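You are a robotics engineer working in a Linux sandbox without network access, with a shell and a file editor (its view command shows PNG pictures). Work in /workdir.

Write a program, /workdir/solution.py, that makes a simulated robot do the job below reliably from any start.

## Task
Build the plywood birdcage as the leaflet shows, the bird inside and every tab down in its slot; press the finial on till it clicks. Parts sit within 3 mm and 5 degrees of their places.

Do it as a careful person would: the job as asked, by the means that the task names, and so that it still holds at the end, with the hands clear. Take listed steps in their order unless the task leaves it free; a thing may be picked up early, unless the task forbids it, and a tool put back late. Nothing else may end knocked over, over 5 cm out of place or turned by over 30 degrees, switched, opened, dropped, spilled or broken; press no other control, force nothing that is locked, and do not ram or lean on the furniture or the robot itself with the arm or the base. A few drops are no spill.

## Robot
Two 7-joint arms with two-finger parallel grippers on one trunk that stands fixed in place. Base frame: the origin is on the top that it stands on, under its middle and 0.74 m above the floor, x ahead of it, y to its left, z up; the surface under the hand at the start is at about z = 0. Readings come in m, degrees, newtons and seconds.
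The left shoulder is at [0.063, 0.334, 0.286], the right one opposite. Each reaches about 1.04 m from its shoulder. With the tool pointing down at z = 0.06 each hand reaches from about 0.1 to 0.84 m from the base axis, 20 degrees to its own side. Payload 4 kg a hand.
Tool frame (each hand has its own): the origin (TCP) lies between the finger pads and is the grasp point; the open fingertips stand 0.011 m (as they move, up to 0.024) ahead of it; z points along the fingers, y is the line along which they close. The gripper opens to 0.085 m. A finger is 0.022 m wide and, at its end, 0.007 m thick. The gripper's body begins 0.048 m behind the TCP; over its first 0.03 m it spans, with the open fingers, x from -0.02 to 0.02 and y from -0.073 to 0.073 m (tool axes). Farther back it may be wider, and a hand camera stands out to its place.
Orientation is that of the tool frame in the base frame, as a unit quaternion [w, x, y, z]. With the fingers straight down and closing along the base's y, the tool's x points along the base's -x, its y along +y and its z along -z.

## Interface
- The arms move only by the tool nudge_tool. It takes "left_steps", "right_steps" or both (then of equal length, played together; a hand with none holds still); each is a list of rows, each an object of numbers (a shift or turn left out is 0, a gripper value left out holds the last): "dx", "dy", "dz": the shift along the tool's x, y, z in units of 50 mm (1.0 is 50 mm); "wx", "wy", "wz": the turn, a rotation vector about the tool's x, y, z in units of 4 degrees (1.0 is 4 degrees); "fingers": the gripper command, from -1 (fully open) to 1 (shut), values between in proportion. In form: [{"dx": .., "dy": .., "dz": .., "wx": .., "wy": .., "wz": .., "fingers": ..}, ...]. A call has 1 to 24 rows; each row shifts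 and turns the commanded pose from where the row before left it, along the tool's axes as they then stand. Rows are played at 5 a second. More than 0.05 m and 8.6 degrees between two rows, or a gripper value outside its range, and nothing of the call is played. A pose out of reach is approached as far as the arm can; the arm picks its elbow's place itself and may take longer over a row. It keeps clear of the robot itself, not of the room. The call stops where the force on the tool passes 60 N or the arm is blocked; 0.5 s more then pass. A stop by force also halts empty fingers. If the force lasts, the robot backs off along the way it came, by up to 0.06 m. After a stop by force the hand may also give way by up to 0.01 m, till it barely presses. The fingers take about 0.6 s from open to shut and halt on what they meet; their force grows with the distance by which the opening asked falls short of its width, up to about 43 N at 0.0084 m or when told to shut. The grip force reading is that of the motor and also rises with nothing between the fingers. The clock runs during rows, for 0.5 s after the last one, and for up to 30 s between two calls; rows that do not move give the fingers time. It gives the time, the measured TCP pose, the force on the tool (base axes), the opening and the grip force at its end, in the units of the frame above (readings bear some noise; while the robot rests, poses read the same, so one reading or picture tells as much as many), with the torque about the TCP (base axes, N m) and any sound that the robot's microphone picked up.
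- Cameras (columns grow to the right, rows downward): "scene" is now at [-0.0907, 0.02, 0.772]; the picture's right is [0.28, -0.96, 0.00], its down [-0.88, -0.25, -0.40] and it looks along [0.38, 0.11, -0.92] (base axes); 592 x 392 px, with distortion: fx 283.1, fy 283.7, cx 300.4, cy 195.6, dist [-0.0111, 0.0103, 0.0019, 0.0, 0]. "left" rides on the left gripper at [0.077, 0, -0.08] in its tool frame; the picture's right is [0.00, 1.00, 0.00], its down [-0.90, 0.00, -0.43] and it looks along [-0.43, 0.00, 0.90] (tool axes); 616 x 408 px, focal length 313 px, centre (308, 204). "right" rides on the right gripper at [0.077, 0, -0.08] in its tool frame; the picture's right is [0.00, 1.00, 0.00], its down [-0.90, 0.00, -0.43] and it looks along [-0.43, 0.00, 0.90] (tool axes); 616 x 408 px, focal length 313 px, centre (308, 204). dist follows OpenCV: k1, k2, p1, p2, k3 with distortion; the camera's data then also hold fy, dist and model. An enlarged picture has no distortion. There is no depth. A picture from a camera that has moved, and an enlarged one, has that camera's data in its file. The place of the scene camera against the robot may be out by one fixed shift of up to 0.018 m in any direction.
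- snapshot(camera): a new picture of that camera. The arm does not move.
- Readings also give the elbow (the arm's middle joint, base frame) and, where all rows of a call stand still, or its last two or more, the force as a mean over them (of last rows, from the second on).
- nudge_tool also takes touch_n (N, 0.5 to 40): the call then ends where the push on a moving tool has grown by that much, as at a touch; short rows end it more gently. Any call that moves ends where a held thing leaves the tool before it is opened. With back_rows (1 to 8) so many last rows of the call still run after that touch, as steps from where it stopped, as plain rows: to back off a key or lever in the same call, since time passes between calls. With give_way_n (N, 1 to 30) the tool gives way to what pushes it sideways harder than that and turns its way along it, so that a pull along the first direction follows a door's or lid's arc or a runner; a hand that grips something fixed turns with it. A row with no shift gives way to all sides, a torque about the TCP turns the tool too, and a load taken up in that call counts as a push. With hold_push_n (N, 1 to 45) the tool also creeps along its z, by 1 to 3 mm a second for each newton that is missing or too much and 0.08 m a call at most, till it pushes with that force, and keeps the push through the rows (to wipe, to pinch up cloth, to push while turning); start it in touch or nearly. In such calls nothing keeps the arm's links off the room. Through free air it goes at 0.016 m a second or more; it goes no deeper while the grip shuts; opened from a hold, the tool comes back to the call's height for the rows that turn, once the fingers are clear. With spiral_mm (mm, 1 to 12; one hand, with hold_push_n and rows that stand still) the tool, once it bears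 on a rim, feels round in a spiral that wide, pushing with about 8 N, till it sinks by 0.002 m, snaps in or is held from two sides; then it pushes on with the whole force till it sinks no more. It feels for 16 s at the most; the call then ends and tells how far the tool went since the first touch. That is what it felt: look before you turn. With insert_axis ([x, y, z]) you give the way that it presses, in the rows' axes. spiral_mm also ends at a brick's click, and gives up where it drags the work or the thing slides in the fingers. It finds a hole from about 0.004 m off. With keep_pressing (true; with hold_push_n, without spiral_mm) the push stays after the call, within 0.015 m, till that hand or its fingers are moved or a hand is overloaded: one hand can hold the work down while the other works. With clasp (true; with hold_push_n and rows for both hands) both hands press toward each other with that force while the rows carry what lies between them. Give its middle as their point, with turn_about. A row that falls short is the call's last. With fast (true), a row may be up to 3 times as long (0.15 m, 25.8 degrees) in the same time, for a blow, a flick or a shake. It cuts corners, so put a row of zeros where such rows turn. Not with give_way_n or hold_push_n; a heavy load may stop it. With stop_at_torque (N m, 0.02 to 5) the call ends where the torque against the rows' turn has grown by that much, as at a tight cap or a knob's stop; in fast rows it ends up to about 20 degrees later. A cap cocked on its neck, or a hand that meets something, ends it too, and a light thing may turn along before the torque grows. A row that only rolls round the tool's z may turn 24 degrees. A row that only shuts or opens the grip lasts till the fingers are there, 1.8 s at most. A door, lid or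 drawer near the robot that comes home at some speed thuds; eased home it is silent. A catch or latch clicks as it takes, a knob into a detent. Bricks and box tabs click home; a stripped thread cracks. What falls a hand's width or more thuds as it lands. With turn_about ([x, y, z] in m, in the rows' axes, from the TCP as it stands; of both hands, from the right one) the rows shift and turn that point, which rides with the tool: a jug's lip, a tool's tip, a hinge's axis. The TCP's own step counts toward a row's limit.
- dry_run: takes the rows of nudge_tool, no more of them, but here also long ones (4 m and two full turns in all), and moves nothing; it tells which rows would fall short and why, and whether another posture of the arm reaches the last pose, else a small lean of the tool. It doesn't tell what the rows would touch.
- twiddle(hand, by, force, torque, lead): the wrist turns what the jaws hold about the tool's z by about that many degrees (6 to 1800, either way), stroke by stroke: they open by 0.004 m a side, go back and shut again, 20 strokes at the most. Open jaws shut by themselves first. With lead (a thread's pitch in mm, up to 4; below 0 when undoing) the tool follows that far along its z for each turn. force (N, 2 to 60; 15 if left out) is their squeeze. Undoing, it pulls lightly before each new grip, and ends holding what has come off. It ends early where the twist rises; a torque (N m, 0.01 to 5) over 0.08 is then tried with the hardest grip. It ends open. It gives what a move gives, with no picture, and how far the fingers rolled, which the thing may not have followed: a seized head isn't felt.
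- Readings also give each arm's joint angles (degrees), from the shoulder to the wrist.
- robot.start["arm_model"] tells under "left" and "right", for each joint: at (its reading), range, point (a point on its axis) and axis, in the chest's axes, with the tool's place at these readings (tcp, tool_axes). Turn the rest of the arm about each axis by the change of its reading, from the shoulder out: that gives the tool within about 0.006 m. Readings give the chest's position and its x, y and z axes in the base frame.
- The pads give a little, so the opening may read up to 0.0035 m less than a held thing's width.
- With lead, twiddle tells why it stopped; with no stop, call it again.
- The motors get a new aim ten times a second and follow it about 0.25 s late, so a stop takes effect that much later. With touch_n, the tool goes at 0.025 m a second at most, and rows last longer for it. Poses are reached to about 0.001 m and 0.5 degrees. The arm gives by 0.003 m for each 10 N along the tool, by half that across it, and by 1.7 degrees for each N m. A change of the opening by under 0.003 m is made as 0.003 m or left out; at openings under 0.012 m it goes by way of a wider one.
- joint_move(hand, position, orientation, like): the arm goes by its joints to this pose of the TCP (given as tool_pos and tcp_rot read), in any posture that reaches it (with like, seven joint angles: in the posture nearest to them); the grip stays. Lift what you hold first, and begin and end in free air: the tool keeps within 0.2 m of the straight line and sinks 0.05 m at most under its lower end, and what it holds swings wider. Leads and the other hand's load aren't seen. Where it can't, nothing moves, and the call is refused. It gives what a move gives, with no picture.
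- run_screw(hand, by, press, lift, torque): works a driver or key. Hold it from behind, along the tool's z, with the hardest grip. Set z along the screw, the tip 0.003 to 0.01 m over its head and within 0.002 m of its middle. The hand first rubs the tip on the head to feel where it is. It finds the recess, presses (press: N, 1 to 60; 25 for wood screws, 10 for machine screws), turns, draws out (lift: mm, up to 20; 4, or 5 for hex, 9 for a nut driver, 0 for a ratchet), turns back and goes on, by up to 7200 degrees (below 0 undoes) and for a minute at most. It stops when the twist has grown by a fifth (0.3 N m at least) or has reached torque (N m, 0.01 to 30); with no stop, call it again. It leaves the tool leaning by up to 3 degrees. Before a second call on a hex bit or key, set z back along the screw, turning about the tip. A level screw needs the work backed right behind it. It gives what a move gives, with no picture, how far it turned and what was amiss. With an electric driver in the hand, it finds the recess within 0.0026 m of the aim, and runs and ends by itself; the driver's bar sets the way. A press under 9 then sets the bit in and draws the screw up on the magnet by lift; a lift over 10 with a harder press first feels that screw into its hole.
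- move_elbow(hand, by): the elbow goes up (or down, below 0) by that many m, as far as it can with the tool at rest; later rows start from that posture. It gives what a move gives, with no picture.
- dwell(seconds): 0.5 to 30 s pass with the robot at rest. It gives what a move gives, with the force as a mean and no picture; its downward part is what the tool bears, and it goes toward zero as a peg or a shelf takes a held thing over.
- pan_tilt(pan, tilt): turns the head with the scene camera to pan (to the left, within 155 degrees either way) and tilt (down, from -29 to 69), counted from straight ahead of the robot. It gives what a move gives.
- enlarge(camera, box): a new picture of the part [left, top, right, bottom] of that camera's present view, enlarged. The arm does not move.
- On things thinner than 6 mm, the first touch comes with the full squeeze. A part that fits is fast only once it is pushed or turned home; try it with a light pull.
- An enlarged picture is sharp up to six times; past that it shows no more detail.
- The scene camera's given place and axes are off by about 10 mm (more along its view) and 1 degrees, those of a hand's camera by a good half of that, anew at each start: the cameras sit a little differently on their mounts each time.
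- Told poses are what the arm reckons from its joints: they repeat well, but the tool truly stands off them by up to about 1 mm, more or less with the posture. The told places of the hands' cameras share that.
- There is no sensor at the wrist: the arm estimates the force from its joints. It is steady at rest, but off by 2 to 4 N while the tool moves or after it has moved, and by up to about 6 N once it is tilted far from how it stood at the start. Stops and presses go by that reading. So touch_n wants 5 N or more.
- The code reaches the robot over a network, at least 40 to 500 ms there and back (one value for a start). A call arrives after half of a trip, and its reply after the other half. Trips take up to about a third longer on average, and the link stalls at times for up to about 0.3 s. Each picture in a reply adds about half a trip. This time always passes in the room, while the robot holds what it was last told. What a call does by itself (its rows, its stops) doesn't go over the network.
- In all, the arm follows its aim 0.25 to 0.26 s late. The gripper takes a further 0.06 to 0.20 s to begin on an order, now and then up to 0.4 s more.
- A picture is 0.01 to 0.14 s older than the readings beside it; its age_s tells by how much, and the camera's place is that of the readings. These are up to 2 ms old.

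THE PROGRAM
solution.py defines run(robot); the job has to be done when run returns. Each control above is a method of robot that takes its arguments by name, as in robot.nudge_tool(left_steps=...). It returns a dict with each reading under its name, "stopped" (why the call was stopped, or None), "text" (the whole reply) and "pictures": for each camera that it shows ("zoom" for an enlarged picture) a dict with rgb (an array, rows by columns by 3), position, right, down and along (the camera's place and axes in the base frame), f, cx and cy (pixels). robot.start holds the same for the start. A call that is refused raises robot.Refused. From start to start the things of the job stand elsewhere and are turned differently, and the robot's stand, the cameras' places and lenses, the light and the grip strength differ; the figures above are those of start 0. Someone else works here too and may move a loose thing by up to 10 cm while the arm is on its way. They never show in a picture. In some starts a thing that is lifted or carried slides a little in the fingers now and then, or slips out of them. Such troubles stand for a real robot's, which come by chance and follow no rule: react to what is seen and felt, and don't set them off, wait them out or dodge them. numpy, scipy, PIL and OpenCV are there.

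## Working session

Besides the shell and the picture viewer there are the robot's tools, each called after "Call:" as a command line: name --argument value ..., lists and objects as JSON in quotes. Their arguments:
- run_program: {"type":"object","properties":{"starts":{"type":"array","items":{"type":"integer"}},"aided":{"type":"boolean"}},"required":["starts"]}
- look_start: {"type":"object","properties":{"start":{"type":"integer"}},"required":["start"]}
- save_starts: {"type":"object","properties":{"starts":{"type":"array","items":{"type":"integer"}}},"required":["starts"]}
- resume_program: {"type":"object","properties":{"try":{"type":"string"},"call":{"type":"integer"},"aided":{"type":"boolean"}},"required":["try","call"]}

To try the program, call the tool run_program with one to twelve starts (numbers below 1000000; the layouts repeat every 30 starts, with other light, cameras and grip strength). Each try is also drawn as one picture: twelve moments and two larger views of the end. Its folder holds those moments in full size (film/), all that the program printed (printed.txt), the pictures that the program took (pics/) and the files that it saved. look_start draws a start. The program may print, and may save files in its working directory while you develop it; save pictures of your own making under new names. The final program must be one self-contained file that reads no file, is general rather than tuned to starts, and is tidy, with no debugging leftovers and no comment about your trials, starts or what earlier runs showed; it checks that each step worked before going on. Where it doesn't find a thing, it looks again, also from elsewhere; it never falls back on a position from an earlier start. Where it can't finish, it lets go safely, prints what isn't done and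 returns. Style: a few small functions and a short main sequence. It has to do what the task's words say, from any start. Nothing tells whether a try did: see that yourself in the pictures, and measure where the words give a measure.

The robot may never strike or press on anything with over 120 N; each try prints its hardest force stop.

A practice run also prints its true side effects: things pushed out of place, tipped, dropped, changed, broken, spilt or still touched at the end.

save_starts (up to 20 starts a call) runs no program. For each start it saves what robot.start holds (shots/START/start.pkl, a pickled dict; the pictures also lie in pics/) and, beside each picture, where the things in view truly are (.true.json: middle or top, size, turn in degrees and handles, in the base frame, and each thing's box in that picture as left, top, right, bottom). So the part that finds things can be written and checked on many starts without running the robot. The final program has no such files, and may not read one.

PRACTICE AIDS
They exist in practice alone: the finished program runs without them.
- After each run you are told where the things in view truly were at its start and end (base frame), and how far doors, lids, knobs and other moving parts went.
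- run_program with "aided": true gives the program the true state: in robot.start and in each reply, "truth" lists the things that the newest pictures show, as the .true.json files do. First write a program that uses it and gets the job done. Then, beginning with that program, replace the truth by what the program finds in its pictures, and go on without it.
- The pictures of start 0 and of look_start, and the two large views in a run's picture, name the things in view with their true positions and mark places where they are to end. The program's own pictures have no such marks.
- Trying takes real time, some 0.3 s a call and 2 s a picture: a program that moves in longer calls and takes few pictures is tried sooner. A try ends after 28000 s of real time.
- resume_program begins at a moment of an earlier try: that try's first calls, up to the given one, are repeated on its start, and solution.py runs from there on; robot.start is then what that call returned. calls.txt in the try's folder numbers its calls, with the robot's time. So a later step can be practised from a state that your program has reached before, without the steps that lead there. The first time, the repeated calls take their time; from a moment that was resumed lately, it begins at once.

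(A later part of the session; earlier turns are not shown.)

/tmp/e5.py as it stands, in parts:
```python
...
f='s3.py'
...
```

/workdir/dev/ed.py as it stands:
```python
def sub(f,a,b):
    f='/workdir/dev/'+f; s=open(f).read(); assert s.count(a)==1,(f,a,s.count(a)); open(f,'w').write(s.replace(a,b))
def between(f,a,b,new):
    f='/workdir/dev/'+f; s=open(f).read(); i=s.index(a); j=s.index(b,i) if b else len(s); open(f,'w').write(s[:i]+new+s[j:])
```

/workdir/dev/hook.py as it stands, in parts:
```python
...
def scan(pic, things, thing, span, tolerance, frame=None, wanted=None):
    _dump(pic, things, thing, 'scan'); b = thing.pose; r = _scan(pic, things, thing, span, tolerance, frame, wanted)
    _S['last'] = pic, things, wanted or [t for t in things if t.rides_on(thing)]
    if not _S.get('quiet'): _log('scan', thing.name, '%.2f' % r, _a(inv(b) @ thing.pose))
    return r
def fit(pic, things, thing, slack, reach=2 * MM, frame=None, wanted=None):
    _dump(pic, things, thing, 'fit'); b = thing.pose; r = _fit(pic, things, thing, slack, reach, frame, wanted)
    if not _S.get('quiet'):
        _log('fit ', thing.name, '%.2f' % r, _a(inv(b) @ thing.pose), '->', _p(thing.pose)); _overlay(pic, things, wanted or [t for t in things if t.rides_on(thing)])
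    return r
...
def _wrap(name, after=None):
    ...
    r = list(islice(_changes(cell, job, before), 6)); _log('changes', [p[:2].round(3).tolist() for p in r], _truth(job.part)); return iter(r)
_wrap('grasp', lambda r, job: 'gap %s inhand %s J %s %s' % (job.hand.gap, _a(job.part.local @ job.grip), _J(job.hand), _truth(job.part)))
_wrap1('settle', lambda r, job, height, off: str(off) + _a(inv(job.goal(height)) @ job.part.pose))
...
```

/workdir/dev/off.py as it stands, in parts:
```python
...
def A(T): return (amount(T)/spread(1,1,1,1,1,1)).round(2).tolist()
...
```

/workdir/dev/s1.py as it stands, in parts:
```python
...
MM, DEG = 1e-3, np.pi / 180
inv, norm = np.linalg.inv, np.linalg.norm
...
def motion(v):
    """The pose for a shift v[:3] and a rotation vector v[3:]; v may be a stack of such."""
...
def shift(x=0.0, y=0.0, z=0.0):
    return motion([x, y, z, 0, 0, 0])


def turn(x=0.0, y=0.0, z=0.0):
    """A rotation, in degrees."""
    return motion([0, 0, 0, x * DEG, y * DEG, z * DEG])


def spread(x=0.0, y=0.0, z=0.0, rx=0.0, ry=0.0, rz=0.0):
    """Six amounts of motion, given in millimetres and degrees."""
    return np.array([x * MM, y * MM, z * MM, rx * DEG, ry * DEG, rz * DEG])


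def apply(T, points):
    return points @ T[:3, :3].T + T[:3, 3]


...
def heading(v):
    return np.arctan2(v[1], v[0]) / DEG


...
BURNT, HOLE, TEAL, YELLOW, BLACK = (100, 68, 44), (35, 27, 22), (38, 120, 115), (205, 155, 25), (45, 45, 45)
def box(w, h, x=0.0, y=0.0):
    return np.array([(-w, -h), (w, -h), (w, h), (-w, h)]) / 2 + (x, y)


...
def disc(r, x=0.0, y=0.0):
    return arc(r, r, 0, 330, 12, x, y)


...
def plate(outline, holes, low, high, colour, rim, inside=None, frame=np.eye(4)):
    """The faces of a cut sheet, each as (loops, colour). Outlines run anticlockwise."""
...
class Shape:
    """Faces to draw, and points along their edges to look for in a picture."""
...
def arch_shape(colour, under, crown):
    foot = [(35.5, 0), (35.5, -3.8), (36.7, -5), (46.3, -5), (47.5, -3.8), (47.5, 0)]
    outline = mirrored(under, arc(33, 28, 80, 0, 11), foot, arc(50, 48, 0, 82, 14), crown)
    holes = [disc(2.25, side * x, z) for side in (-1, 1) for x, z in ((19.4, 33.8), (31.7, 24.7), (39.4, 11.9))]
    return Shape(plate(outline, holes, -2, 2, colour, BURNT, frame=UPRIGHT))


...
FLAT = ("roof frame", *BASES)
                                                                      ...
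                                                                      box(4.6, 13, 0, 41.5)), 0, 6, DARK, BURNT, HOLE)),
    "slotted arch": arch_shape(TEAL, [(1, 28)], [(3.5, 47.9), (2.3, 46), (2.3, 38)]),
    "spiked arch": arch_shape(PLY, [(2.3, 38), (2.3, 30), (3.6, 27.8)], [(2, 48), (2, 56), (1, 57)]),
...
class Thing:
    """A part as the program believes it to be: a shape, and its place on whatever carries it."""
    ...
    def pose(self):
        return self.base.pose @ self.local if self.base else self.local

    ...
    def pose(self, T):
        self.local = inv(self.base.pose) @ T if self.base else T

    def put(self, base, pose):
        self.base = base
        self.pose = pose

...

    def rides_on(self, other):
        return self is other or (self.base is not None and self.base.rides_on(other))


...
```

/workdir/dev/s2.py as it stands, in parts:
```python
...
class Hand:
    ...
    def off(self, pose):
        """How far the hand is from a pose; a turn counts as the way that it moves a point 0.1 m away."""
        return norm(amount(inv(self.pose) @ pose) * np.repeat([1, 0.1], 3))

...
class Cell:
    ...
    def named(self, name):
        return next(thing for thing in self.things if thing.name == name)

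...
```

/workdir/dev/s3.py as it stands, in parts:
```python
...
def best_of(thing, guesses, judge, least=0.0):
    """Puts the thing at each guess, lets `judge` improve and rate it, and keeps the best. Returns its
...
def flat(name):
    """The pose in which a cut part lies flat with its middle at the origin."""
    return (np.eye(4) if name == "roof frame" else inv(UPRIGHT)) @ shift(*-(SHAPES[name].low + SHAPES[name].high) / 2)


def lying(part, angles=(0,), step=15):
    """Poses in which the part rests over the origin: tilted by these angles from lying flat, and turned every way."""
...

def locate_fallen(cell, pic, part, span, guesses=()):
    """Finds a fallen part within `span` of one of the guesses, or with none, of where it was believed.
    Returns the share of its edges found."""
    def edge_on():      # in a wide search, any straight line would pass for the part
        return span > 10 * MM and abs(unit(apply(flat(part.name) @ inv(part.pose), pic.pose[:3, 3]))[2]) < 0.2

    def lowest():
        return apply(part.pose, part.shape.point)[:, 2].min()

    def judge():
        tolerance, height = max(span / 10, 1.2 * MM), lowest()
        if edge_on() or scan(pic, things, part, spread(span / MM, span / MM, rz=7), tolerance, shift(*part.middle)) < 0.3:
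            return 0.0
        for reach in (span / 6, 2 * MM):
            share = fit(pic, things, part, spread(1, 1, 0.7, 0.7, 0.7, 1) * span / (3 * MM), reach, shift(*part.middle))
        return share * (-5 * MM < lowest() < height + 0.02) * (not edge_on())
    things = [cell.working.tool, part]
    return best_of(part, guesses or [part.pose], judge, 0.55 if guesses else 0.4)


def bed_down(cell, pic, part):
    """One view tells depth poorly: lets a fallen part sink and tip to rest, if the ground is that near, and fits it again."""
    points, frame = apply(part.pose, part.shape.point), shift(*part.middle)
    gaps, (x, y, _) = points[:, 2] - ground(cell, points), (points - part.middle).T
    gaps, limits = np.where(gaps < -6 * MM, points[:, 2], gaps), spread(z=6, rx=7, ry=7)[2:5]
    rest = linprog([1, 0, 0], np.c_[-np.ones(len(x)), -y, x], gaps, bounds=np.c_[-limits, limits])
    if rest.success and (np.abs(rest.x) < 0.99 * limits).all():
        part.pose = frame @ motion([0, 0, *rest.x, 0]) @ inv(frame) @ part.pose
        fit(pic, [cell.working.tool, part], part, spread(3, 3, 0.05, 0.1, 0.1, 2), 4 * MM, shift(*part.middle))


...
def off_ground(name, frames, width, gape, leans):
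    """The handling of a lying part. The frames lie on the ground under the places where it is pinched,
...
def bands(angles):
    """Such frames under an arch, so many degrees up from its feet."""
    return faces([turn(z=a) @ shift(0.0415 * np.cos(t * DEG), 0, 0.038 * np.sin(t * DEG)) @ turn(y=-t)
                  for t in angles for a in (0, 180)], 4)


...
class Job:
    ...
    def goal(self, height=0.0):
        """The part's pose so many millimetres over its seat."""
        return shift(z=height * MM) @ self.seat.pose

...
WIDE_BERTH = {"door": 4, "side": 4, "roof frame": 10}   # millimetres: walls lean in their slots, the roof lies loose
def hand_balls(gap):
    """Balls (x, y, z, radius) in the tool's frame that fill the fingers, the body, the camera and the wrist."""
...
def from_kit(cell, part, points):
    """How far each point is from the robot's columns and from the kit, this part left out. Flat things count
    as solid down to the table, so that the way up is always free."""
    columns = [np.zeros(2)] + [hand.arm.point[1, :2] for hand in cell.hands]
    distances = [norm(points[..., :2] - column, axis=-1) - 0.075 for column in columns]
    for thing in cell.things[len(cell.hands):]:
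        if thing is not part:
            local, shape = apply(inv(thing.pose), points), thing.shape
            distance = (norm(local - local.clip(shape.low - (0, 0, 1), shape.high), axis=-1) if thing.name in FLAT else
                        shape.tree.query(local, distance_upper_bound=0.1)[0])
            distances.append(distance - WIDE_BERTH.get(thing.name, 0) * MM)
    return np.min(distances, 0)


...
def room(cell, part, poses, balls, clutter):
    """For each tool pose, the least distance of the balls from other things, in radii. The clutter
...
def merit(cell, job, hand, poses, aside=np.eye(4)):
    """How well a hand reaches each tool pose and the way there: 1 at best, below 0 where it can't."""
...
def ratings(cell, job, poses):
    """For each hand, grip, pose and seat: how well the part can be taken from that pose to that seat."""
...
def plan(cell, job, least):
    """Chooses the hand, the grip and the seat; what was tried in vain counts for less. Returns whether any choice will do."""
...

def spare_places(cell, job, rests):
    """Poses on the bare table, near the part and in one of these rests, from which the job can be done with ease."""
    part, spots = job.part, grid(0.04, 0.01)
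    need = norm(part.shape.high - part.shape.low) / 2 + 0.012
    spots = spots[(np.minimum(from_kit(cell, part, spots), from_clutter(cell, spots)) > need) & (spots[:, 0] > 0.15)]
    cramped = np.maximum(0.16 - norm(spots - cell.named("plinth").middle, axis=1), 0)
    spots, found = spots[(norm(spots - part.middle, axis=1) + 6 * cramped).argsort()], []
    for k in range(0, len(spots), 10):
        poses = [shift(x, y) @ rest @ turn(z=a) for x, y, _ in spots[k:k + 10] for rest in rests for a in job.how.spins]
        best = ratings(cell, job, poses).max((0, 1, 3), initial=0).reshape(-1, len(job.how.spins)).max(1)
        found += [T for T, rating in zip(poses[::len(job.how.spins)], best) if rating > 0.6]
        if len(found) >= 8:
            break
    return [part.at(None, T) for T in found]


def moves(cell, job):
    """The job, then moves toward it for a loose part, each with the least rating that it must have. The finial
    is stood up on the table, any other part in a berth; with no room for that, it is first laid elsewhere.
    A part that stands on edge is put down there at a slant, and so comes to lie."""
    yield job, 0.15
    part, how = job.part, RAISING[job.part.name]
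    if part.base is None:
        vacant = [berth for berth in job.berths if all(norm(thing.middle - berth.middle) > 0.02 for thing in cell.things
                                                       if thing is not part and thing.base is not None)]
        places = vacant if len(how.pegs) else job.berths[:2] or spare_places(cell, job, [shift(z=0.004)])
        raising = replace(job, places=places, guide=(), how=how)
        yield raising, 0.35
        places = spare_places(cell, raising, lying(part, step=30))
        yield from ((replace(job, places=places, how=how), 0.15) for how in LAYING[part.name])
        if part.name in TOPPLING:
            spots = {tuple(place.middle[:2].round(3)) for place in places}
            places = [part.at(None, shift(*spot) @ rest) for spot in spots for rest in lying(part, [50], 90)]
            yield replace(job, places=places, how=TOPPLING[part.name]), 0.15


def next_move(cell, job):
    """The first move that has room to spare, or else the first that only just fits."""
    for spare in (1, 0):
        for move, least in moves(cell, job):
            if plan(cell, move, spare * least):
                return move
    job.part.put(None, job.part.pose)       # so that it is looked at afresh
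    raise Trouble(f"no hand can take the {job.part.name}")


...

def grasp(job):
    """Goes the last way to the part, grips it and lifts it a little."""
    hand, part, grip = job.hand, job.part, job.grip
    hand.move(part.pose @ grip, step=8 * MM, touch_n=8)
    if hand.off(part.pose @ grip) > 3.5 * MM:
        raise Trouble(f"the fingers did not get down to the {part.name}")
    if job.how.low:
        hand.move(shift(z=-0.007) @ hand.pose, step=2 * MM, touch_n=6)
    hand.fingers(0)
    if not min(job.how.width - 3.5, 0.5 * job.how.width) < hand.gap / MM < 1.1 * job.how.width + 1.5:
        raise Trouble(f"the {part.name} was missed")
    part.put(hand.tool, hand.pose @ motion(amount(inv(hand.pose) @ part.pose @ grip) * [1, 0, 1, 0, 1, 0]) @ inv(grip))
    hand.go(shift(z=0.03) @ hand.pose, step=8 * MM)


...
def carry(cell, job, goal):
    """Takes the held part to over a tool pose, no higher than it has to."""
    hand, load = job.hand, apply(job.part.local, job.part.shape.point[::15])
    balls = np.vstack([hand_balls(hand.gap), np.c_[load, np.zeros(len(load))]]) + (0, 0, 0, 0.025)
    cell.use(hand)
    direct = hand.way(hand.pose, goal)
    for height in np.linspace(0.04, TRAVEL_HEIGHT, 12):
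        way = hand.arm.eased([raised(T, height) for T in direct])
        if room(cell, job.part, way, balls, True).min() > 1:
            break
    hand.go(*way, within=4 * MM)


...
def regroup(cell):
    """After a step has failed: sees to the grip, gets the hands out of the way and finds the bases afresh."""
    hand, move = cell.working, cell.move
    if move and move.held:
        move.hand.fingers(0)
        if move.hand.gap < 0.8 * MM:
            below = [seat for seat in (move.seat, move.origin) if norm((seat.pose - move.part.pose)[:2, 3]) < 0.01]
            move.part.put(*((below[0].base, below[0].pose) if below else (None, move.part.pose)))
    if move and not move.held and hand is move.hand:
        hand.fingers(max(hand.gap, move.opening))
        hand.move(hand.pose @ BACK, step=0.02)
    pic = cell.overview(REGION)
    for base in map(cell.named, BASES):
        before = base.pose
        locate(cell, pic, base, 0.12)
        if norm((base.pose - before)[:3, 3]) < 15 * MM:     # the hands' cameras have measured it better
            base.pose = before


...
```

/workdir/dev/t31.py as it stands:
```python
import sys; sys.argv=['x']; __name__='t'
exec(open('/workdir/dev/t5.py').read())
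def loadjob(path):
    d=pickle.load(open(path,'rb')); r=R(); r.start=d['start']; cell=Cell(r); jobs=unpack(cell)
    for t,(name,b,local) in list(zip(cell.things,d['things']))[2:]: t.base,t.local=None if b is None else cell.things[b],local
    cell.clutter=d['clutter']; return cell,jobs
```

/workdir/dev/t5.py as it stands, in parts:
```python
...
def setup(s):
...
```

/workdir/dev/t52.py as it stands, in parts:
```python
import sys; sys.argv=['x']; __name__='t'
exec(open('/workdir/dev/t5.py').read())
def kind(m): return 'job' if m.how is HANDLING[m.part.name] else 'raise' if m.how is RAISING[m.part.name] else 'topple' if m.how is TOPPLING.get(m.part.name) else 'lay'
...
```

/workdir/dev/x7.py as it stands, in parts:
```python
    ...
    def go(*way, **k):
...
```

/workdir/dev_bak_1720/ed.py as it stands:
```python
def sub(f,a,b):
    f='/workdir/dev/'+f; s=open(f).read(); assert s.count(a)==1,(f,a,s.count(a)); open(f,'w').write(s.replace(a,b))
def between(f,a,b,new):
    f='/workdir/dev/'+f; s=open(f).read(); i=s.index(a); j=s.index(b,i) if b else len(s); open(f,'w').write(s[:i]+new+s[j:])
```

View /tmp/m.png

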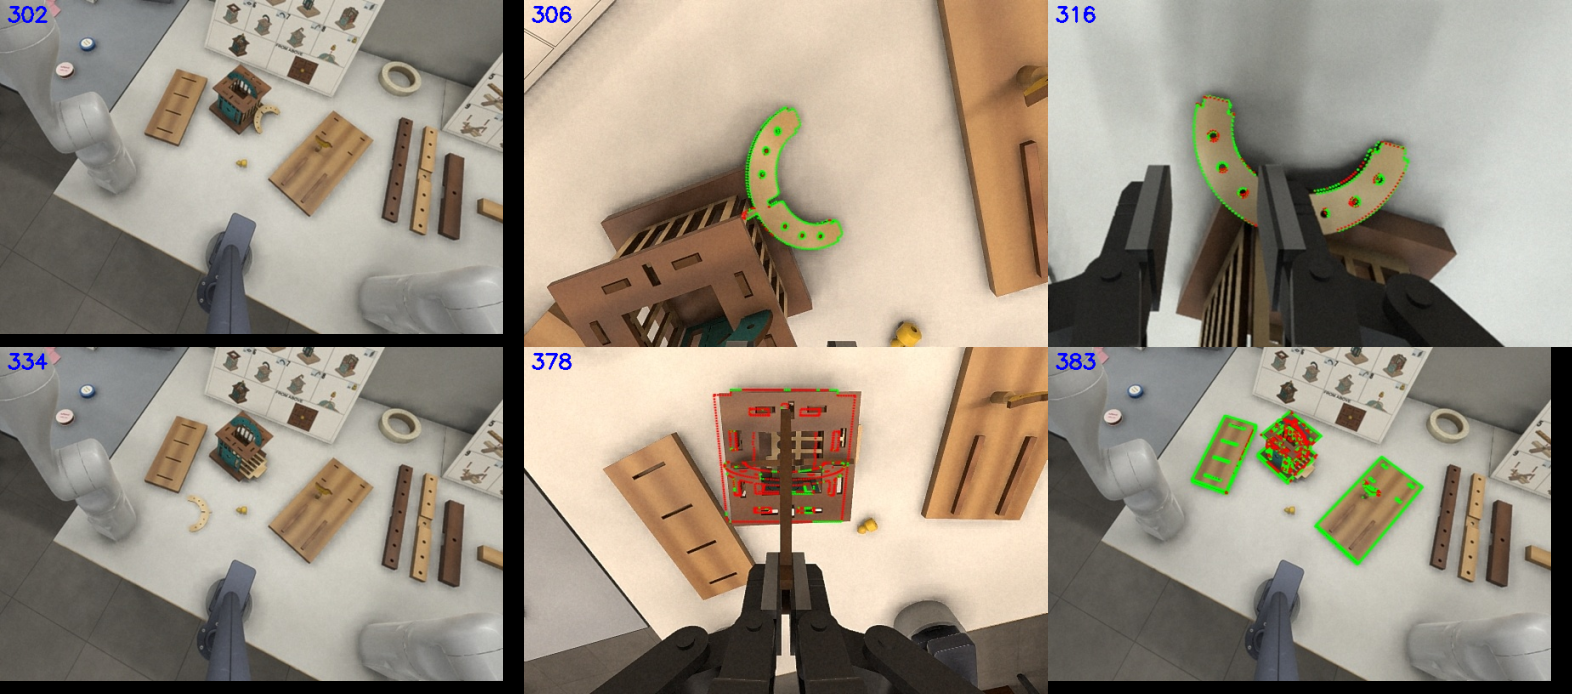

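```bash
cd /workdir; cat > /tmp/e7.py <<'EOF'
exec(open('/workdir/dev/ed.py').read())
sub('s3.py','''            local, shape = apply(inv(thing.pose), points), thing.shape
            distance = (norm(local - local.clip(shape.low - (0, 0, 1), shape.high), axis=-1) if thing.name in FLAT else
                        shape.tree.query(local, distance_upper_bound=0.1)[0])
            distances.append(distance - WIDE_BERTH.get(thing.name, 0) * MM)
''','''            local, shape, w = apply(inv(thing.pose), points), thing.shape, WIDE_BERTH.get(thing.name, 0) * MM
            distances.append(norm(local - local.clip(shape.low - (w, w, 1), shape.high + (w, w, 0)), axis=-1)
                             if thing.name in FLAT else shape.tree.query(local, distance_upper_bound=0.1)[0] - w)
''')
EOF
python /tmp/e7.py; cat > dev/t54.py <<'EOF'
# can each part be raised into some berth at its stage?
import sys; A=sys.argv[1:]; sys.argv=['x']; __name__='t'
exec(open('/workdir/dev/t5.py').read())
for s in range(int(A[0]),int(A[1])):
    cell,jobs,T=setup(s); o=[]
    for job in jobs[:8]:
        part=job.part; home=part.base,part.pose
        part.put(None,shift(0.3,0.45,0.002)@flat(part.name))
        m=list(islice(moves(cell,job),2))[1][0]
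        r=np.array([[merit(cell,m,h,[s_.pose@g for s_ in m.seats]).max() for g in m.how.grips] for h in cell.hands])
        o.append('%s %.1f/%.1f(%d)'%(part.name[:2],*r.max(1),(r>0.35).sum()))
        job.seat=job.seats[0]; part.put(job.base,job.goal())
    print(s,*o,flush=True)
EOF
(python dev/t54.py 0 15 > /tmp/a.txt &) ; python dev/t54.py 15 30 > /tmp/b.txt; sleep 3; cat /tmp/a.txt /tmp/b.txt; cat dev/t48.py | head -40
```

```text
0 bi 1.0/1.0(22) do 1.0/1.0(72) si 0.9/1.0(50) si 1.0/-0.0(20) si 1.0/-0.0(26) ro 0.9/0.3(8) sl 1.0/1.0(44) sp 1.0/1.0(18)
1 bi 1.0/1.0(24) do 0.8/1.0(62) si 0.7/1.0(46) si 1.0/0.2(14) si 1.0/1.0(28) ro 1.0/-0.1(8) sl 1.0/1.0(48) sp 0.2/0.9(8)
2 bi 1.0/1.0(22) do 1.0/0.9(64) si 1.0/0.5(34) si 1.0/0.3(24) si 1.0/0.7(36) ro 0.7/0.1(8) sl 1.0/1.0(38) sp 0.9/1.0(14)
3 bi 1.0/1.0(16) do 1.0/1.0(72) si 0.8/1.0(40) si 1.0/1.0(42) si 1.0/1.0(50) ro 0.9/-3.2(6) sl 1.0/1.0(22) sp 1.0/1.0(12)
4 bi 1.0/1.0(22) do 1.0/1.0(72) si 1.0/1.0(58) si 1.0/0.8(58) si 1.0/0.8(62) ro 1.0/0.1(8) sl 1.0/1.0(22) sp 0.9/1.0(12)
5 bi 1.0/1.0(20) do 1.0/1.0(68) si 1.0/1.0(34) si 1.0/0.3(22) si 1.0/0.5(40) ro 0.9/-0.1(8) sl 1.0/1.0(12) sp 0.2/0.4(2)
6 bi 1.0/1.0(20) do 1.0/1.0(72) si 1.0/1.0(40) si 1.0/0.9(26) si 1.0/0.9(28) ro 1.0/0.2(8) sl 1.0/1.0(40) sp 1.0/1.0(16)
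7 bi 1.0/1.0(24) do 1.0/1.0(72) si 1.0/1.0(48) si 1.0/0.4(18) si 1.0/0.4(28) ro 0.8/0.2(8) sl 1.0/1.0(40) sp 1.0/1.0(20)
8 bi 1.0/1.0(20) do 1.0/1.0(54) si 0.8/0.9(28) si 1.0/0.8(24) si 1.0/0.8(40) ro 0.9/-0.2(8) sl 1.0/1.0(24) sp 0.1/0.1(0)
9 bi 1.0/1.0(18) do 1.0/1.0(64) si 1.0/1.0(54) si 1.0/1.0(40) si 1.0/1.0(68) ro 0.9/-0.3(6) sl 0.9/0.8(26) sp 0.4/0.6(6)
10 bi 1.0/1.0(22) do 1.0/1.0(72) si 1.0/1.0(48) si 1.0/1.0(52) si 1.0/1.0(56) ro 0.9/-3.2(6) sl 1.0/1.0(24) sp 1.0/0.8(8)
11 bi 1.0/1.0(16) do 1.0/1.0(72) si 1.0/1.0(42) si 1.0/1.0(40) si 1.0/1.0(48) ro 0.9/-0.0(8) sl 0.9/1.0(32) sp 0.2/1.0(6)
12 bi 1.0/1.0(16) do 1.0/1.0(68) si 0.9/1.0(54) si 1.0/0.6(42) si 1.0/0.7(64) ro 1.0/0.1(8) sl 0.7/1.0(42) sp 1.0/1.0(16)
13 bi 1.0/1.0(16) do 1.0/0.9(68) si 1.0/0.9(50) si 1.0/-0.0(12) si 1.0/-0.0(22) ro 0.5/0.4(16) sl 1.0/1.0(44) sp 1.0/1.0(18)
14 bi 1.0/1.0(18) do 1.0/1.0(72) si 1.0/1.0(46) si 1.0/1.0(40) si 1.0/1.0(50) ro 1.0/0.0(8) sl 0.9/1.0(22) sp 0.4/1.0(10)
15 bi 1.0/1.0(20) do 1.0/1.0(72) si 1.0/1.0(50) si 1.0/1.0(34) si 1.0/1.0(50) ro 0.8/0.1(8) sl 1.0/1.0(32) sp 1.0/1.0(16)
16 bi 1.0/1.0(22) do 1.0/1.0(54) si 0.9/0.9(54) si 1.0/0.9(64) si 1.0/0.9(60) ro 1.0/-0.0(8) sl 1.0/1.0(40) sp 1.0/0.8(10)
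17 bi 1.0/1.0(22) do 0.8/1.0(40) si 0.6/0.8(24) si 1.0/0.8(60) si 1.0/1.0(62) ro 1.0/0.1(8) sl 1.0/1.0(38) sp 0.8/1.0(10)
18 bi 1.0/1.0(18) do 1.0/1.0(72) si 1.0/1.0(46) si 1.0/0.8(28) si 1.0/0.8(58) ro 1.0/-0.0(8) sl 1.0/0.9(22) sp 0.5/1.0(12)
19 bi 1.0/1.0(24) do 1.0/0.8(62) si 1.0/0.5(50) si 1.0/0.5(52) si 1.0/0.7(64) ro 0.8/0.1(8) sl 1.0/1.0(34) sp 0.9/1.0(12)
20 bi 1.0/1.0(22) do 1.0/1.0(72) si 1.0/1.0(42) si 1.0/1.0(32) si 1.0/1.0(58) ro 1.0/-0.2(8) sl 1.0/1.0(36) sp 0.8/0.9(10)
21 bi 1.0/1.0(20) do 0.9/1.0(40) si 0.5/1.0(22) si 1.0/1.0(30) si 1.0/1.0(52) ro 1.0/-0.0(8) sl 1.0/1.0(36) sp 0.5/0.9(10)
22 bi 1.0/1.0(24) do 1.0/1.0(64) si 1.0/0.7(60) si 1.0/1.0(70) si 1.0/1.0(70) ro 1.0/-0.0(8) sl 1.0/1.0(28) sp 0.6/0.8(6)
23 bi 1.0/1.0(22) do 1.0/0.8(62) si 1.0/0.5(44) si 1.0/0.1(26) si 1.0/0.6(46) ro 0.7/0.0(8) sl 1.0/1.0(36) sp 1.0/0.4(10)
24 bi 1.0/1.0(24) do 1.0/1.0(72) si 1.0/1.0(42) si 1.0/1.0(32) si 1.0/1.0(54) ro 1.0/0.0(8) sl 1.0/1.0(40) sp 0.5/0.9(8)
25 bi 1.0/1.0(22) do 1.0/1.0(60) si 0.8/1.0(44) si 1.0/1.0(44) si 1.0/1.0(56) ro 0.9/-0.1(8) sl 1.0/1.0(32) sp 0.3/1.0(6)
26 bi 1.0/1.0(22) do 1.0/1.0(70) si 0.8/1.0(50) si 1.0/1.0(60) si 1.0/1.0(46) ro 0.7/0.0(8) sl 0.9/0.9(26) sp 0.5/1.0(8)
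27 bi 1.0/1.0(16) do 1.0/1.0(64) si 1.0/1.0(46) si 1.0/0.8(46) si 1.0/0.8(62) ro 1.0/0.0(8) sl 1.0/1.0(26) sp 0.7/1.0(10)
28 bi 1.0/1.0(22) do 1.0/1.0(62) si 1.0/1.0(56) si 1.0/0.9(68) si 1.0/0.9(68) ro 0.9/0.2(8) sl 0.9/1.0(40) sp 1.0/1.0(16)
29 bi 1.0/1.0(24) do 1.0/1.0(48) si 0.7/0.9(30) si 1.0/0.9(30) si 1.0/0.9(50) ro 1.0/-0.0(8) sl 1.0/1.0(36) sp 0.3/0.8(6)
import sys; A=sys.argv[1:]
exec(open('/workdir/dev/t31.py').read())
exec(open('/workdir/dev/off.py').read().split("def A(T)")[1].join(["def A_(T)",""]))
def into(cell,T):
    for t,u in zip(cell.things[2:],T[2:]): t.base=None if u.base is None else cell.things[T.index(u.base)]; t.local=u.local
def E(T): return np.r_[T[:3,3]*1000,Rotation.from_matrix(T[:3,:3]).as_euler('xyz',degrees=True)].round(1).tolist()
RUN='044_start317'
cell,jobs=loadjob(f'runs/{RUN}/job3.pkl'); part=jobs[3].part
for n in map(int,A):
    pic,T,th=load(RUN,n,1); cell.working.tool.pose=T[0].pose; cell.working.tool.shape=T[0].shape; part.put(None,th.pose); m=part.middle
    t0=time.time(); r=locate_fallen(cell,pic,part,0.03,(38,55,70,85))
    v=unit(apply(flat('side')@inv(shift(.3470,.12161,.04262)@turn(z=82.8)@turn(y=-77.95)@turn(x=-3.82)),pic.pose[:3,3]))[2]
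    print(n,m.round(3),'%.2f'%r,part.middle.round(3),E(part.pose),'true facing %.2f'%v,round(time.time()-t0),flush=True)
```

```bash
cd /workdir; cat > dev/t55.py <<'EOF'
import sys; A=sys.argv[1:]; sys.argv=['x']; __name__='t'
exec(open('/workdir/dev/t5.py').read())
np.set_printoptions(linewidth=200,suppress=True)
for s in (5,8,9,22,1):
    cell,jobs,T=setup(s)
    for job in jobs[:7]: job.seat=job.seats[0]; job.part.put(job.base,job.goal())
    job=jobs[7]; part=job.part; part.put(None,shift(0.3,0.45,0.002)@flat(part.name))
    m=list(islice(moves(cell,job),2))[1][0]
    print(s,cell.named('board').pose[:2,3],heading(cell.named('board').pose[:,0]).round())
    for band in (22,30,40,50):
        o=[]
        for lean in (35,45,55,62):
            how=off_ground(part.name,bands([band]),18.3,8,(lean,)); mm=replace(m,how=how)
            r=np.array([[merit(cell,mm,h,[s_.pose@g for s_ in mm.seats]).max() for g in how.grips] for h in cell.hands])
            take=max(merit(cell,mm,cell.hands[0],[shift(0.3,0.42,0.002)@turn(z=a)@flat(part.name)@g for g in how.grips for a in (0,90,180,270)]))
            o.append('%d: %.2f (take %.2f)'%(lean,r.max(),take))
        print('  band',band,*o)
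EOF
python dev/t55.py; cat dev/off.py | head -30
```

```text
5 [ 0.247 -0.14 ] -77.0
  band 22 35: -2.19 (take 1.00) 45: -2.19 (take 1.00) 55: -1.29 (take 0.23) 62: 0.31 (take 0.14)
  band 30 35: -1.21 (take 1.00) 45: -0.81 (take 1.00) 55: 0.62 (take 0.25) 62: 0.68 (take 0.17)
  band 40 35: -0.26 (take 1.00) 45: 0.17 (take 1.00) 55: 0.37 (take 0.22) 62: 0.98 (take 0.13)
  band 50 35: -0.03 (take 1.00) 45: 0.19 (take 0.73) 55: 0.70 (take 0.19) 62: 1.00 (take 0.14)
8 [ 0.243 -0.134] -66.0
  band 22 35: -2.19 (take 1.00) 45: -2.19 (take 1.00) 55: -1.29 (take 0.23) 62: 0.31 (take 0.13)
  band 30 35: -1.21 (take 1.00) 45: -0.81 (take 1.00) 55: 0.39 (take 0.26) 62: 0.70 (take 0.22)
  band 40 35: -0.07 (take 1.00) 45: 0.09 (take 1.00) 55: 0.11 (take 0.20) 62: 0.15 (take 0.13)
  band 50 35: 0.09 (take 1.00) 45: 0.06 (take 0.73) 55: 0.12 (take 0.14) 62: 0.17 (take 0.10)
9 [ 0.249 -0.182] -84.0
  band 22 35: -2.19 (take 1.00) 45: -2.19 (take 1.00) 55: -1.29 (take 0.23) 62: 0.31 (take 0.13)
  band 30 35: -1.21 (take 1.00) 45: -0.81 (take 1.00) 55: 0.51 (take 0.26) 62: 0.66 (take 0.22)
  band 40 35: 0.02 (take 1.00) 45: 0.14 (take 1.00) 55: 0.56 (take 0.25) 62: 0.83 (take 0.21)
  band 50 35: -0.03 (take 1.00) 45: 0.16 (take 1.00) 55: 0.29 (take 0.19) 62: 0.82 (take 0.14)
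22 [ 0.328 -0.174] -76.0
  band 22 35: -2.19 (take 1.00) 45: -2.19 (take 1.00) 55: -1.29 (take 0.23) 62: 0.31 (take 0.13)
  band 30 35: -1.21 (take 1.00) 45: -0.81 (take 1.00) 55: 0.56 (take 0.26) 62: 1.00 (take 0.22)
  band 40 35: 0.04 (take 1.00) 45: 0.35 (take 1.00) 55: 0.77 (take 0.25) 62: 1.00 (take 0.21)
  band 50 35: 0.13 (take 1.00) 45: 0.67 (take 1.00) 55: 1.00 (take 0.19) 62: 1.00 (take 0.14)
1 [ 0.309 -0.222] -103.0
  band 22 35: -2.19 (take 1.00) 45: -2.19 (take 1.00) 55: -1.29 (take 0.23) 62: 0.31 (take 0.13)
  band 30 35: -1.21 (take 1.00) 45: -0.81 (take 1.00) 55: 1.00 (take 0.25) 62: 1.00 (take 0.22)
  band 40 35: 0.34 (take 1.00) 45: 0.59 (take 1.00) 55: 0.94 (take 0.25) 62: 1.00 (take 0.15)
  band 50 35: 0.13 (take 1.00) 45: 0.97 (take 1.00) 55: 1.00 (take 0.19) 62: 1.00 (take 0.14)
import sys,pickle,time,json,glob
for f in('s1','s2','s3','ov'): exec(open(f'/workdir/dev/{f}.py').read())
def A(T): return (amount(T)/spread(1,1,1,1,1,1)).round(2).tolist()
sys.path.insert(0,'/workdir/dev'); from mont import mont
def load(R,n,k=1):
    R=glob.glob(f'/workdir/runs/{R:03d}_*')[0] if isinstance(R,int) else f'/workdir/runs/{R}'
    d=pickle.load(open(f'{R}/st{n:03d}_{k}.pkl','rb'))
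    pic=Picture.__new__(Picture); pic.__dict__.update({k:v for k,v in d['pic'].items() if k!='yellow'}); pic.rgb=cv2.imread(f'{R}/raw{n:03d}.png')[...,::-1].astype(np.float32).copy()
    T=[Thing(nm,None,l,gripper_shape(round(d['gaps'][i],3)) if i<2 else None) for i,(nm,b,l) in enumerate(d['things'])]
    for t,(nm,b,l) in zip(T,d['things']): t.base=None if b is None else T[b]
    return pic,T,T[d['thing']]
```

```bash
cd /workdir; cat > /tmp/e8.py <<'EOF'
exec(open('/workdir/dev/ed.py').read())
sub('s3.py','''def spare_places(cell, job, rests):
    """Poses on the bare table, near the part and in one of these rests, from which the job can be done with ease."""''',
'''def spare_places(cell, job, rests, least):
    """Poses on the bare table, near the part and in one of these rests, from which the job has at least that rating."""''')
sub('s3.py','if rating > 0.6]','if rating > least]')
sub('s3.py','def moves(cell, job):','def moves(cell, job, roomy):')
sub('s3.py','''        vacant = [berth for berth in job.berths if all(norm(thing.middle - berth.middle) > 0.02 for thing in cell.things
                                                       if thing is not part and thing.base is not None)]
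        places = vacant if len(how.pegs) else job.berths[:2] or spare_places(cell, job, [shift(z=0.004)])
''','''        vacant = [berth for berth in job.berths if not any(thing.fills(berth) for thing in cell.things if thing is not part)]
        places = vacant if len(how.pegs) else job.berths[:2] or spare_places(cell, job, [shift(z=0.004)], 0.6)
''')
sub('s3.py','spare_places(cell, raising, lying(part, step=30))','spare_places(cell, raising, lying(part, step=30), 0.6 if roomy else 0.15)')
sub('s3.py','''    for spare in (1, 0):
        for move, least in moves(cell, job):
            if plan(cell, move, spare * least):
''','''    for roomy in (True, False):
        for move, least in moves(cell, job, roomy):
            if plan(cell, move, least * roomy):
''')
sub('s1.py','''    def rides_on(self, other):''','''    def fills(self, berth):
        return norm(self.middle - berth.middle) < 0.02 and abs(self.pose[:3, 0] @ berth.pose[:3, 0]) > 0.7

    def rides_on(self, other):''')
EOF
python /tmp/e8.py; sed -i 's/moves(cell,job),2/moves(cell,job,True),2/' dev/t54.py dev/t55.py; sed -i 's/for band in (22,30,40,50)/for band in (30,40,50)/' dev/t55.py; python dev/t55.py
```

```text
5 [ 0.247 -0.14 ] -77.0
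  band 30 35: -1.21 (take 1.00) 45: -0.81 (take 1.00) 55: 0.62 (take 0.25) 62: 0.68 (take 0.17)
  band 40 35: -0.26 (take 1.00) 45: 0.17 (take 1.00) 55: 0.37 (take 0.22) 62: 0.98 (take 0.13)
  band 50 35: -0.03 (take 1.00) 45: 0.19 (take 0.73) 55: 0.70 (take 0.19) 62: 1.00 (take 0.14)
8 [ 0.243 -0.134] -66.0
  band 30 35: -1.21 (take 1.00) 45: -0.81 (take 1.00) 55: 0.39 (take 0.26) 62: 0.70 (take 0.22)
  band 40 35: -0.07 (take 1.00) 45: 0.09 (take 1.00) 55: 0.11 (take 0.20) 62: 0.15 (take 0.13)
  band 50 35: 0.09 (take 1.00) 45: 0.06 (take 0.73) 55: 0.12 (take 0.14) 62: 0.17 (take 0.10)
9 [ 0.249 -0.182] -84.0
  band 30 35: -1.21 (take 1.00) 45: -0.81 (take 1.00) 55: 0.51 (take 0.26) 62: 0.66 (take 0.22)
  band 40 35: 0.02 (take 1.00) 45: 0.14 (take 1.00) 55: 0.56 (take 0.25) 62: 0.83 (take 0.21)
  band 50 35: -0.03 (take 1.00) 45: 0.16 (take 1.00) 55: 0.29 (take 0.19) 62: 0.82 (take 0.14)
22 [ 0.328 -0.174] -76.0
  band 30 35: -1.21 (take 1.00) 45: -0.81 (take 1.00) 55: 0.56 (take 0.26) 62: 1.00 (take 0.22)
  band 40 35: 0.04 (take 1.00) 45: 0.35 (take 1.00) 55: 0.77 (take 0.25) 62: 1.00 (take 0.21)
  band 50 35: 0.13 (take 1.00) 45: 0.67 (take 1.00) 55: 1.00 (take 0.19) 62: 1.00 (take 0.14)
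1 [ 0.309 -0.222] -103.0
  band 30 35: -1.21 (take 1.00) 45: -0.81 (take 1.00) 55: 1.00 (take 0.25) 62: 1.00 (take 0.22)
  band 40 35: 0.34 (take 1.00) 45: 0.59 (take 1.00) 55: 0.94 (take 0.25) 62: 1.00 (take 0.15)
  band 50 35: 0.13 (take 1.00) 45: 0.97 (take 1.00) 55: 1.00 (take 0.19) 62: 1.00 (take 0.14)
```

```bash
cd /workdir; cat > /tmp/e9.py <<'EOF'
exec(open('/workdir/dev/ed.py').read())
sub('s1.py','''    def fills(self, berth):
        return norm(self.middle - berth.middle) < 0.02 and abs(self.pose[:3, 0] @ berth.pose[:3, 0]) > 0.7

''','')
sub('s3.py','''        vacant = [berth for berth in job.berths if not any(thing.fills(berth) for thing in cell.things if thing is not part)]
''','''        vacant = [berth for berth in job.berths if all(norm(thing.middle - berth.middle) > 0.02 for thing in cell.things
                                                       if thing is not part and thing.base is not None)]
''')
sub('s3.py','0.6 if roomy else 0.15)','0.6 if roomy else 0.08)')
sub('s3.py','''def grasp(job):
    """Goes the last way to the part, grips it and lifts it a little."""
    hand, part, grip = job.hand, job.part, job.grip
''','''def laden(job):
    """Balls in the tool's frame that fill the hand and its load, with a margin."""
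    load = apply(job.part.local, job.part.shape.point[::15])
    return np.vstack([hand_balls(job.hand.gap), np.c_[load, np.zeros(len(load))]]) + (0, 0, 0, 0.025)


def grasp(cell, job):
    """Goes the last way to the part, grips it and lifts it a little: straight out of a berth, else away from what it lay by."""
    hand, part, grip = job.hand, job.part, job.grip
    ways_out = [(0, 0)] if part.base else [(0, 0), *disc(0.015), *disc(0.03)]
''')
sub('s3.py','''    hand.go(shift(z=0.03) @ hand.pose, step=8 * MM)
''','''    lifts = [shift(x, y, 0.03) @ hand.pose for x, y in ways_out]
    hand.go(lifts[np.minimum(room(cell, part, lifts, laden(job), True), 0.8).argmax()], step=8 * MM)
''')
sub('s3.py','''    hand, load = job.hand, apply(job.part.local, job.part.shape.point[::15])
    balls = np.vstack([hand_balls(hand.gap), np.c_[load, np.zeros(len(load))]]) + (0, 0, 0, 0.025)
''','''    hand, balls = job.hand, laden(job)
''')
s=open('/workdir/dev/s3.py').read(); print(s.count('    grasp(job)')); open('/workdir/dev/s3.py','w').write(s.replace('    grasp(job)','    grasp(cell, job)'))
sub('hook.py',"_wrap('grasp', lambda r, job:","_wrap('grasp', lambda r, cell, job:")
EOF
python /tmp/e9.py; ls runs/047_start3/st21[46]* runs/047_start10/st2[0-5]7* ; ls dev/t4[3-9].py; head -c 1500 dev/t47.py; echo; head -c 1200 dev/t45.py
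```

```text
2
runs/047_start10/st207_1.pkl
runs/047_start10/st207_2.pkl
runs/047_start10/st207_3.pkl
runs/047_start10/st207_4.pkl
runs/047_start10/st217_1.pkl
runs/047_start10/st217_2.pkl
runs/047_start10/st217_3.pkl
runs/047_start10/st217_4.pkl
runs/047_start10/st227_1.pkl
runs/047_start10/st227_2.pkl
runs/047_start10/st227_3.pkl
runs/047_start10/st227_4.pkl
runs/047_start10/st237_1.pkl
runs/047_start10/st237_2.pkl
runs/047_start10/st237_3.pkl
runs/047_start10/st237_4.pkl
runs/047_start10/st247_1.pkl
runs/047_start10/st247_2.pkl
runs/047_start10/st247_3.pkl
runs/047_start10/st247_4.pkl
runs/047_start10/st257_1.pkl
runs/047_start10/st257_2.pkl
runs/047_start10/st257_3.pkl
runs/047_start10/st257_4.pkl
runs/047_start3/st214_1.pkl
runs/047_start3/st214_2.pkl
runs/047_start3/st214_3.pkl
runs/047_start3/st214_4.pkl
runs/047_start3/st216_1.pkl
runs/047_start3/st216_2.pkl
runs/047_start3/st216_3.pkl
runs/047_start3/st216_4.pkl
dev/t43.py
dev/t44.py
dev/t45.py
dev/t46.py
dev/t47.py
dev/t48.py
dev/t49.py
import sys,os; A=sys.argv[1:]; __name__='t'
exec(open('/workdir/dev/t5.py').read())
np.set_printoptions(precision=2,suppress=True,linewidth=200)
G=[(x,l) for x in (0,10,20,28) for l in (18,24,30,36)]
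WALL.grips[:]=[g for x,l in G for g in pinches([(x,77)],(l,))+pinches([(-x,77)],(-l,))]
for s in map(int,A):
  cell,jobs,T=setup(s)
  for j,job in enumerate(jobs[:5]):
    if j:
        t=ratings(cell,job,[job.part.pose]).reshape(2,len(G),-1).max(2)
        if t.max()<0.6: print(s,j,t.max().round(2)); print(np.c_[t[0].reshape(4,4),t[1].reshape(4,4)].clip(0))
    job.part.put(job.seats[0].base,job.seats[0].pose)

exec(open('/workdir/dev/t31.py').read())
def P(v): return shift(*np.array(v[:3])*MM)@motion([0,0,0,*Rotation.from_euler('xyz',v[3:],degrees=True).as_rotvec()])
cell,jobs=loadjob('runs/043_start19/job0.pkl')
h=cell.hands[0]; h.pose=P([354.70,-242.00,52.40,179.71,-54.78,-31.74]); h.angles=np.radians([72,56,-10,106,120,50,-155])
for l in open('runs/043_start19/log.txt'):
    if 'carry at' in l and int(l.split()[0])>114: goal=P([float(x) for x in l.split('[')[1].split(']')[0].split()]); break
goal[2,3]=.048
way=[raised(T) for T in h.way(h.pose,goal)]; t0=time.time(); e=h.arm.eased(way); print(time.time()-t0)
for a,b,T,U in zip(h.arm.solve(way)[0],h.arm.solve(e)[0],way,e): print(np.degrees(a).round().astype(int),np.degrees(b).round().astype(int),round(np.degrees(np.arccos(-T[2,2]))),round(np.degrees(np.arccos(-U[2,2]))))
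print(np.degrees(cell.hands[1].arm.solve([P([70.9,149.2,237.5,179.68,-67,.49])])[1]))
```

```bash
cd /workdir; cat > /tmp/e10.py <<'EOF'
exec(open('/workdir/dev/ed.py').read())
sub('s3.py','''    hand.go(lifts[np.minimum(room(cell, part, lifts, laden(job), True), 0.8).argmax()], step=8 * MM)
''','''    hand.go(shift(z=0.012) @ hand.pose, lifts[room(cell, part, lifts, laden(job), False).clip(max=0.8).argmax()], step=8 * MM)
''')
EOF
python /tmp/e10.py
cat > dev/t56.py <<'EOF'
exec(open('/workdir/dev/t31.py').read())
np.set_printoptions(linewidth=200,suppress=True,precision=2)
def P(v): return shift(*np.array(v[:3])*MM)@motion([0,0,0,*Rotation.from_euler('xyz',v[3:],degrees=True).as_rotvec()])
cell,jobs=loadjob('runs/047_start7/job7.pkl'); job=jobs[7]; h=job.hand=cell.hands[1]
h.pose=h.tool.pose=P([407.20,17.10,29.30,-172.21,4.82,-93.98]); h.gap=.0184
job.part.put(h.tool,P([369.41,28.23,4.95,-64.02,-1.03,-17.88]))
W=[(0,0),*disc(.015),*disc(.03)]; L=[shift(x,y,.03)@h.pose for x,y in W]
r=room(cell,job.part,L,laden(job),False); print(r, W[r.clip(max=.8).argmax()])
p=apply(inv(cell.named('roof frame').pose)@job.part.pose,job.part.shape.point); print(np.abs(p[:,:2]).max(1).min())
EOF
python dev/t56.py
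cat > dev/t57.py <<'EOF'
import sys; A_=sys.argv[1:]
exec(open('/workdir/dev/t31.py').read())
exec(open('/workdir/dev/off.py').read().split("def A(T)")[1].join(["def A(T)",""]))
def E(T): return np.r_[T[:3,3]*1000,Rotation.from_matrix(T[:3,:3]).as_euler('xyz',degrees=True)].round(1).tolist()
def P(v): return shift(*np.array(v[:3])*MM)@motion([0,0,0,*Rotation.from_euler('xyz',v[3:],degrees=True).as_rotvec()])
CASES=[('047_start3',(214,216,222,224,310,316),[222,-83,16,0,2,-118.3]),('047_start10',(207,247,249,257,260),[221.5,27.2,115,0,0,-89.6]),('047_start7',(208,210,214),[415.8,254.3,14.5,-13.9,1.7,-121])]
for name,sh in (('none',None),('ring',Shape(plate(box(104,104),[box(56,56)],2.9,3.1,HOLE,HOLE))),('ringB',Shape(plate(box(104,104),[box(56,56)],2.9,3.1,BURNT,HOLE))),('top',Shape(plate(box(104,104),[box(56,56)],0.5,5.5,HOLE,HOLE)))):
  print(name)
  for RUN,ns,v in CASES:
    o=[]
    for n in ns:
        pic,T,th=load(RUN,n,1); tool=min(T[:2],key=lambda t:norm((t.pose-pic.pose)[:3,3])) if 'hand' in T[1].name else T[0]
        part=Thing('roof frame',None,P(v)); things=[tool,part]+([Thing('roof frame',part,shape=sh)] if sh else [])
        a=scan(pic,things,part,spread(6,6,rz=7),1.2*MM,shift(*part.middle))
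        for reach in (1*MM,2*MM): b=fit(pic,things,part,spread(1,1,.7,.7,.7,1)*2,reach,shift(*part.middle))
        o.append('%d %.2f/%.2f (%.1f)'%(n,a,b,1000*norm((part.pose-P(v))[:3,3])))
    print('  ',RUN,*o)
EOF
python dev/t57.py
```

```text
[-0.14 -0.12 -0.12 -0.13 -0.13 -0.13 -0.1  -0.11  0.    0.    0.    0.   -0.04 -0.11 -0.12 -0.12 -0.14 -0.11 -0.11  0.    0.    0.13  0.08  0.    0.  ] [-0.02 -0.03]
0.03784183366826984
none
   047_start3 214 0.34/0.57 (0.5) 216 0.24/0.48 (1.7) 222 0.48/0.57 (0.3) 224 0.24/0.50 (1.8) 310 0.24/0.50 (1.9) 316 0.22/0.48 (2.2)
   047_start10 207 0.60/0.67 (1.1) 247 0.66/0.66 (1.0) 249 0.57/0.67 (0.8) 257 0.58/0.72 (0.1) 260 0.61/0.64 (0.5)
   047_start7 208 0.35/0.65 (1.1) 210 0.50/0.72 (1.8) 214 0.60/0.71 (0.2)
ring
   047_start3 214 0.64/0.74 (0.6) 216 0.60/0.72 (1.4) 222 0.71/0.74 (0.2) 224 0.63/0.73 (1.4) 310 0.63/0.75 (1.4) 316 0.64/0.74 (1.8)
   047_start10 207 0.71/0.72 (0.7) 247 0.76/0.71 (0.6) 249 0.60/0.71 (0.8) 257 0.70/0.75 (0.1) 260 0.64/0.69 (0.5)
   047_start7 208 0.73/0.88 (1.0) 210 0.75/0.89 (1.7) 214 0.73/0.85 (0.1)
ringB
   047_start3 214 0.58/0.74 (0.7) 216 0.58/0.71 (1.4) 222 0.71/0.73 (0.3) 224 0.60/0.74 (1.4) 310 0.57/0.75 (1.4) 316 0.59/0.73 (1.8)
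   047_start10 207 0.72/0.73 (1.0) 247 0.78/0.71 (0.6) 249 0.65/0.71 (0.8) 257 0.71/0.75 (0.1) 260 0.66/0.68 (0.5)
   047_start7 208 0.68/0.89 (0.9) 210 0.76/0.89 (1.7) 214 0.71/0.84 (0.1)
top
   047_start3 214 0.61/0.72 (0.6) 216 0.61/0.74 (1.3) 222 0.68/0.66 (0.2) 224 0.63/0.77 (1.4) 310 0.64/0.75 (1.4) 316 0.63/0.75 (1.8)
   047_start10 207 0.63/0.64 (0.8) 247 0.70/0.62 (0.8) 249 0.59/0.71 (0.8) 257 0.60/0.68 (0.1) 260 0.63/0.68 (0.5)
   047_start7 208 0.72/0.89 (1.0) 210 0.73/0.89 (1.7) 214 0.75/0.83 (0.1)
```

```bash
cd /workdir; cat > /tmp/e11.py <<'EOF'
exec(open('/workdir/dev/ed.py').read())
sub('s3.py','[(0, 0), *disc(0.015), *disc(0.03)]','[(0, 0), *disc(0.02), *disc(0.04)]')
sub('s1.py','''    "slotted arch": arch_shape(''','''    "shade in the roof's slots": Shape(plate(box(104, 104), [box(56, 56)], 2.9, 3.1, HOLE, HOLE)),
    "slotted arch": arch_shape(''')
sub('s3.py','''def locate_fallen(cell, pic, part, span, guesses=()):''','''def alone(cell, part):
    """What to draw of a fallen part."""
    return [cell.working.tool, part] + [Thing("shade in the roof's slots", part)] * (part.name == "roof frame")


def locate_fallen(cell, pic, part, span, guesses=()):''')
sub('s3.py','''    things = [cell.working.tool, part]
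    return best_of(part, guesses''','''    things = alone(cell, part)
    return best_of(part, guesses''')
sub('s3.py','fit(pic, [cell.working.tool, part], part, spread(3, 3, 0.05','fit(pic, alone(cell, part), part, spread(3, 3, 0.05')
sub('s3.py','''            below = [seat for seat in (move.seat, move.origin) if norm((seat.pose - move.part.pose)[:2, 3]) < 0.01]
''','''            below = [seat for seat in (move.seat, move.origin)
                     if norm((seat.pose - move.part.pose)[:2, 3]) < 0.01 and seat.name not in FLAT]
''')
EOF
python /tmp/e11.py; python dev/t56.py
cat > dev/t58.py <<'EOF'
import sys; A=sys.argv[1:]; sys.argv=['x']; __name__='t'
exec(open('/workdir/dev/t5.py').read())
for s in (0,5):
    cell,jobs,T=setup(s)
    for k,job in enumerate(jobs[:5]):
        job.seat=job.seats[0]; job.part.put(job.base,job.goal())
        b=jobs[0]; print(s,k,[round(ratings(cell,b,[b.goal()@turn(z=a)]).max(),2) for a in (0,20,45,90)])
EOF
python dev/t58.py
```

```text
[-0.14 -0.12 -0.12 -0.13 -0.13 -0.13 -0.1  -0.11  0.    0.    0.    0.   -0.04 -0.11 -0.12 -0.12 -0.14 -0.11 -0.11  0.    0.    0.13  0.08  0.    0.  ] [-0.02 -0.03]
0.03784183366826984
0 0 [np.float64(1.0), np.float64(1.0), np.float64(0.98), np.float64(0.96)]
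0 1 [np.float64(0.0), np.float64(0.0), np.float64(0.0), np.float64(-1.18)]
0 2 [np.float64(0.0), np.float64(0.0), np.float64(0.0), np.float64(0.0)]
0 3 [np.float64(0.0), np.float64(0.0), np.float64(0.0), np.float64(0.0)]
0 4 [np.float64(0.0), np.float64(0.0), np.float64(0.0), np.float64(0.0)]
5 0 [np.float64(0.95), np.float64(0.91), np.float64(0.82), np.float64(0.75)]
5 1 [np.float64(0.0), np.float64(0.0), np.float64(0.0), np.float64(-1.18)]
5 2 [np.float64(0.0), np.float64(0.0), np.float64(0.0), np.float64(0.0)]
5 3 [np.float64(0.0), np.float64(0.0), np.float64(0.0), np.float64(0.0)]
5 4 [np.float64(0.0), np.float64(0.0), np.float64(0.0), np.float64(0.0)]
```

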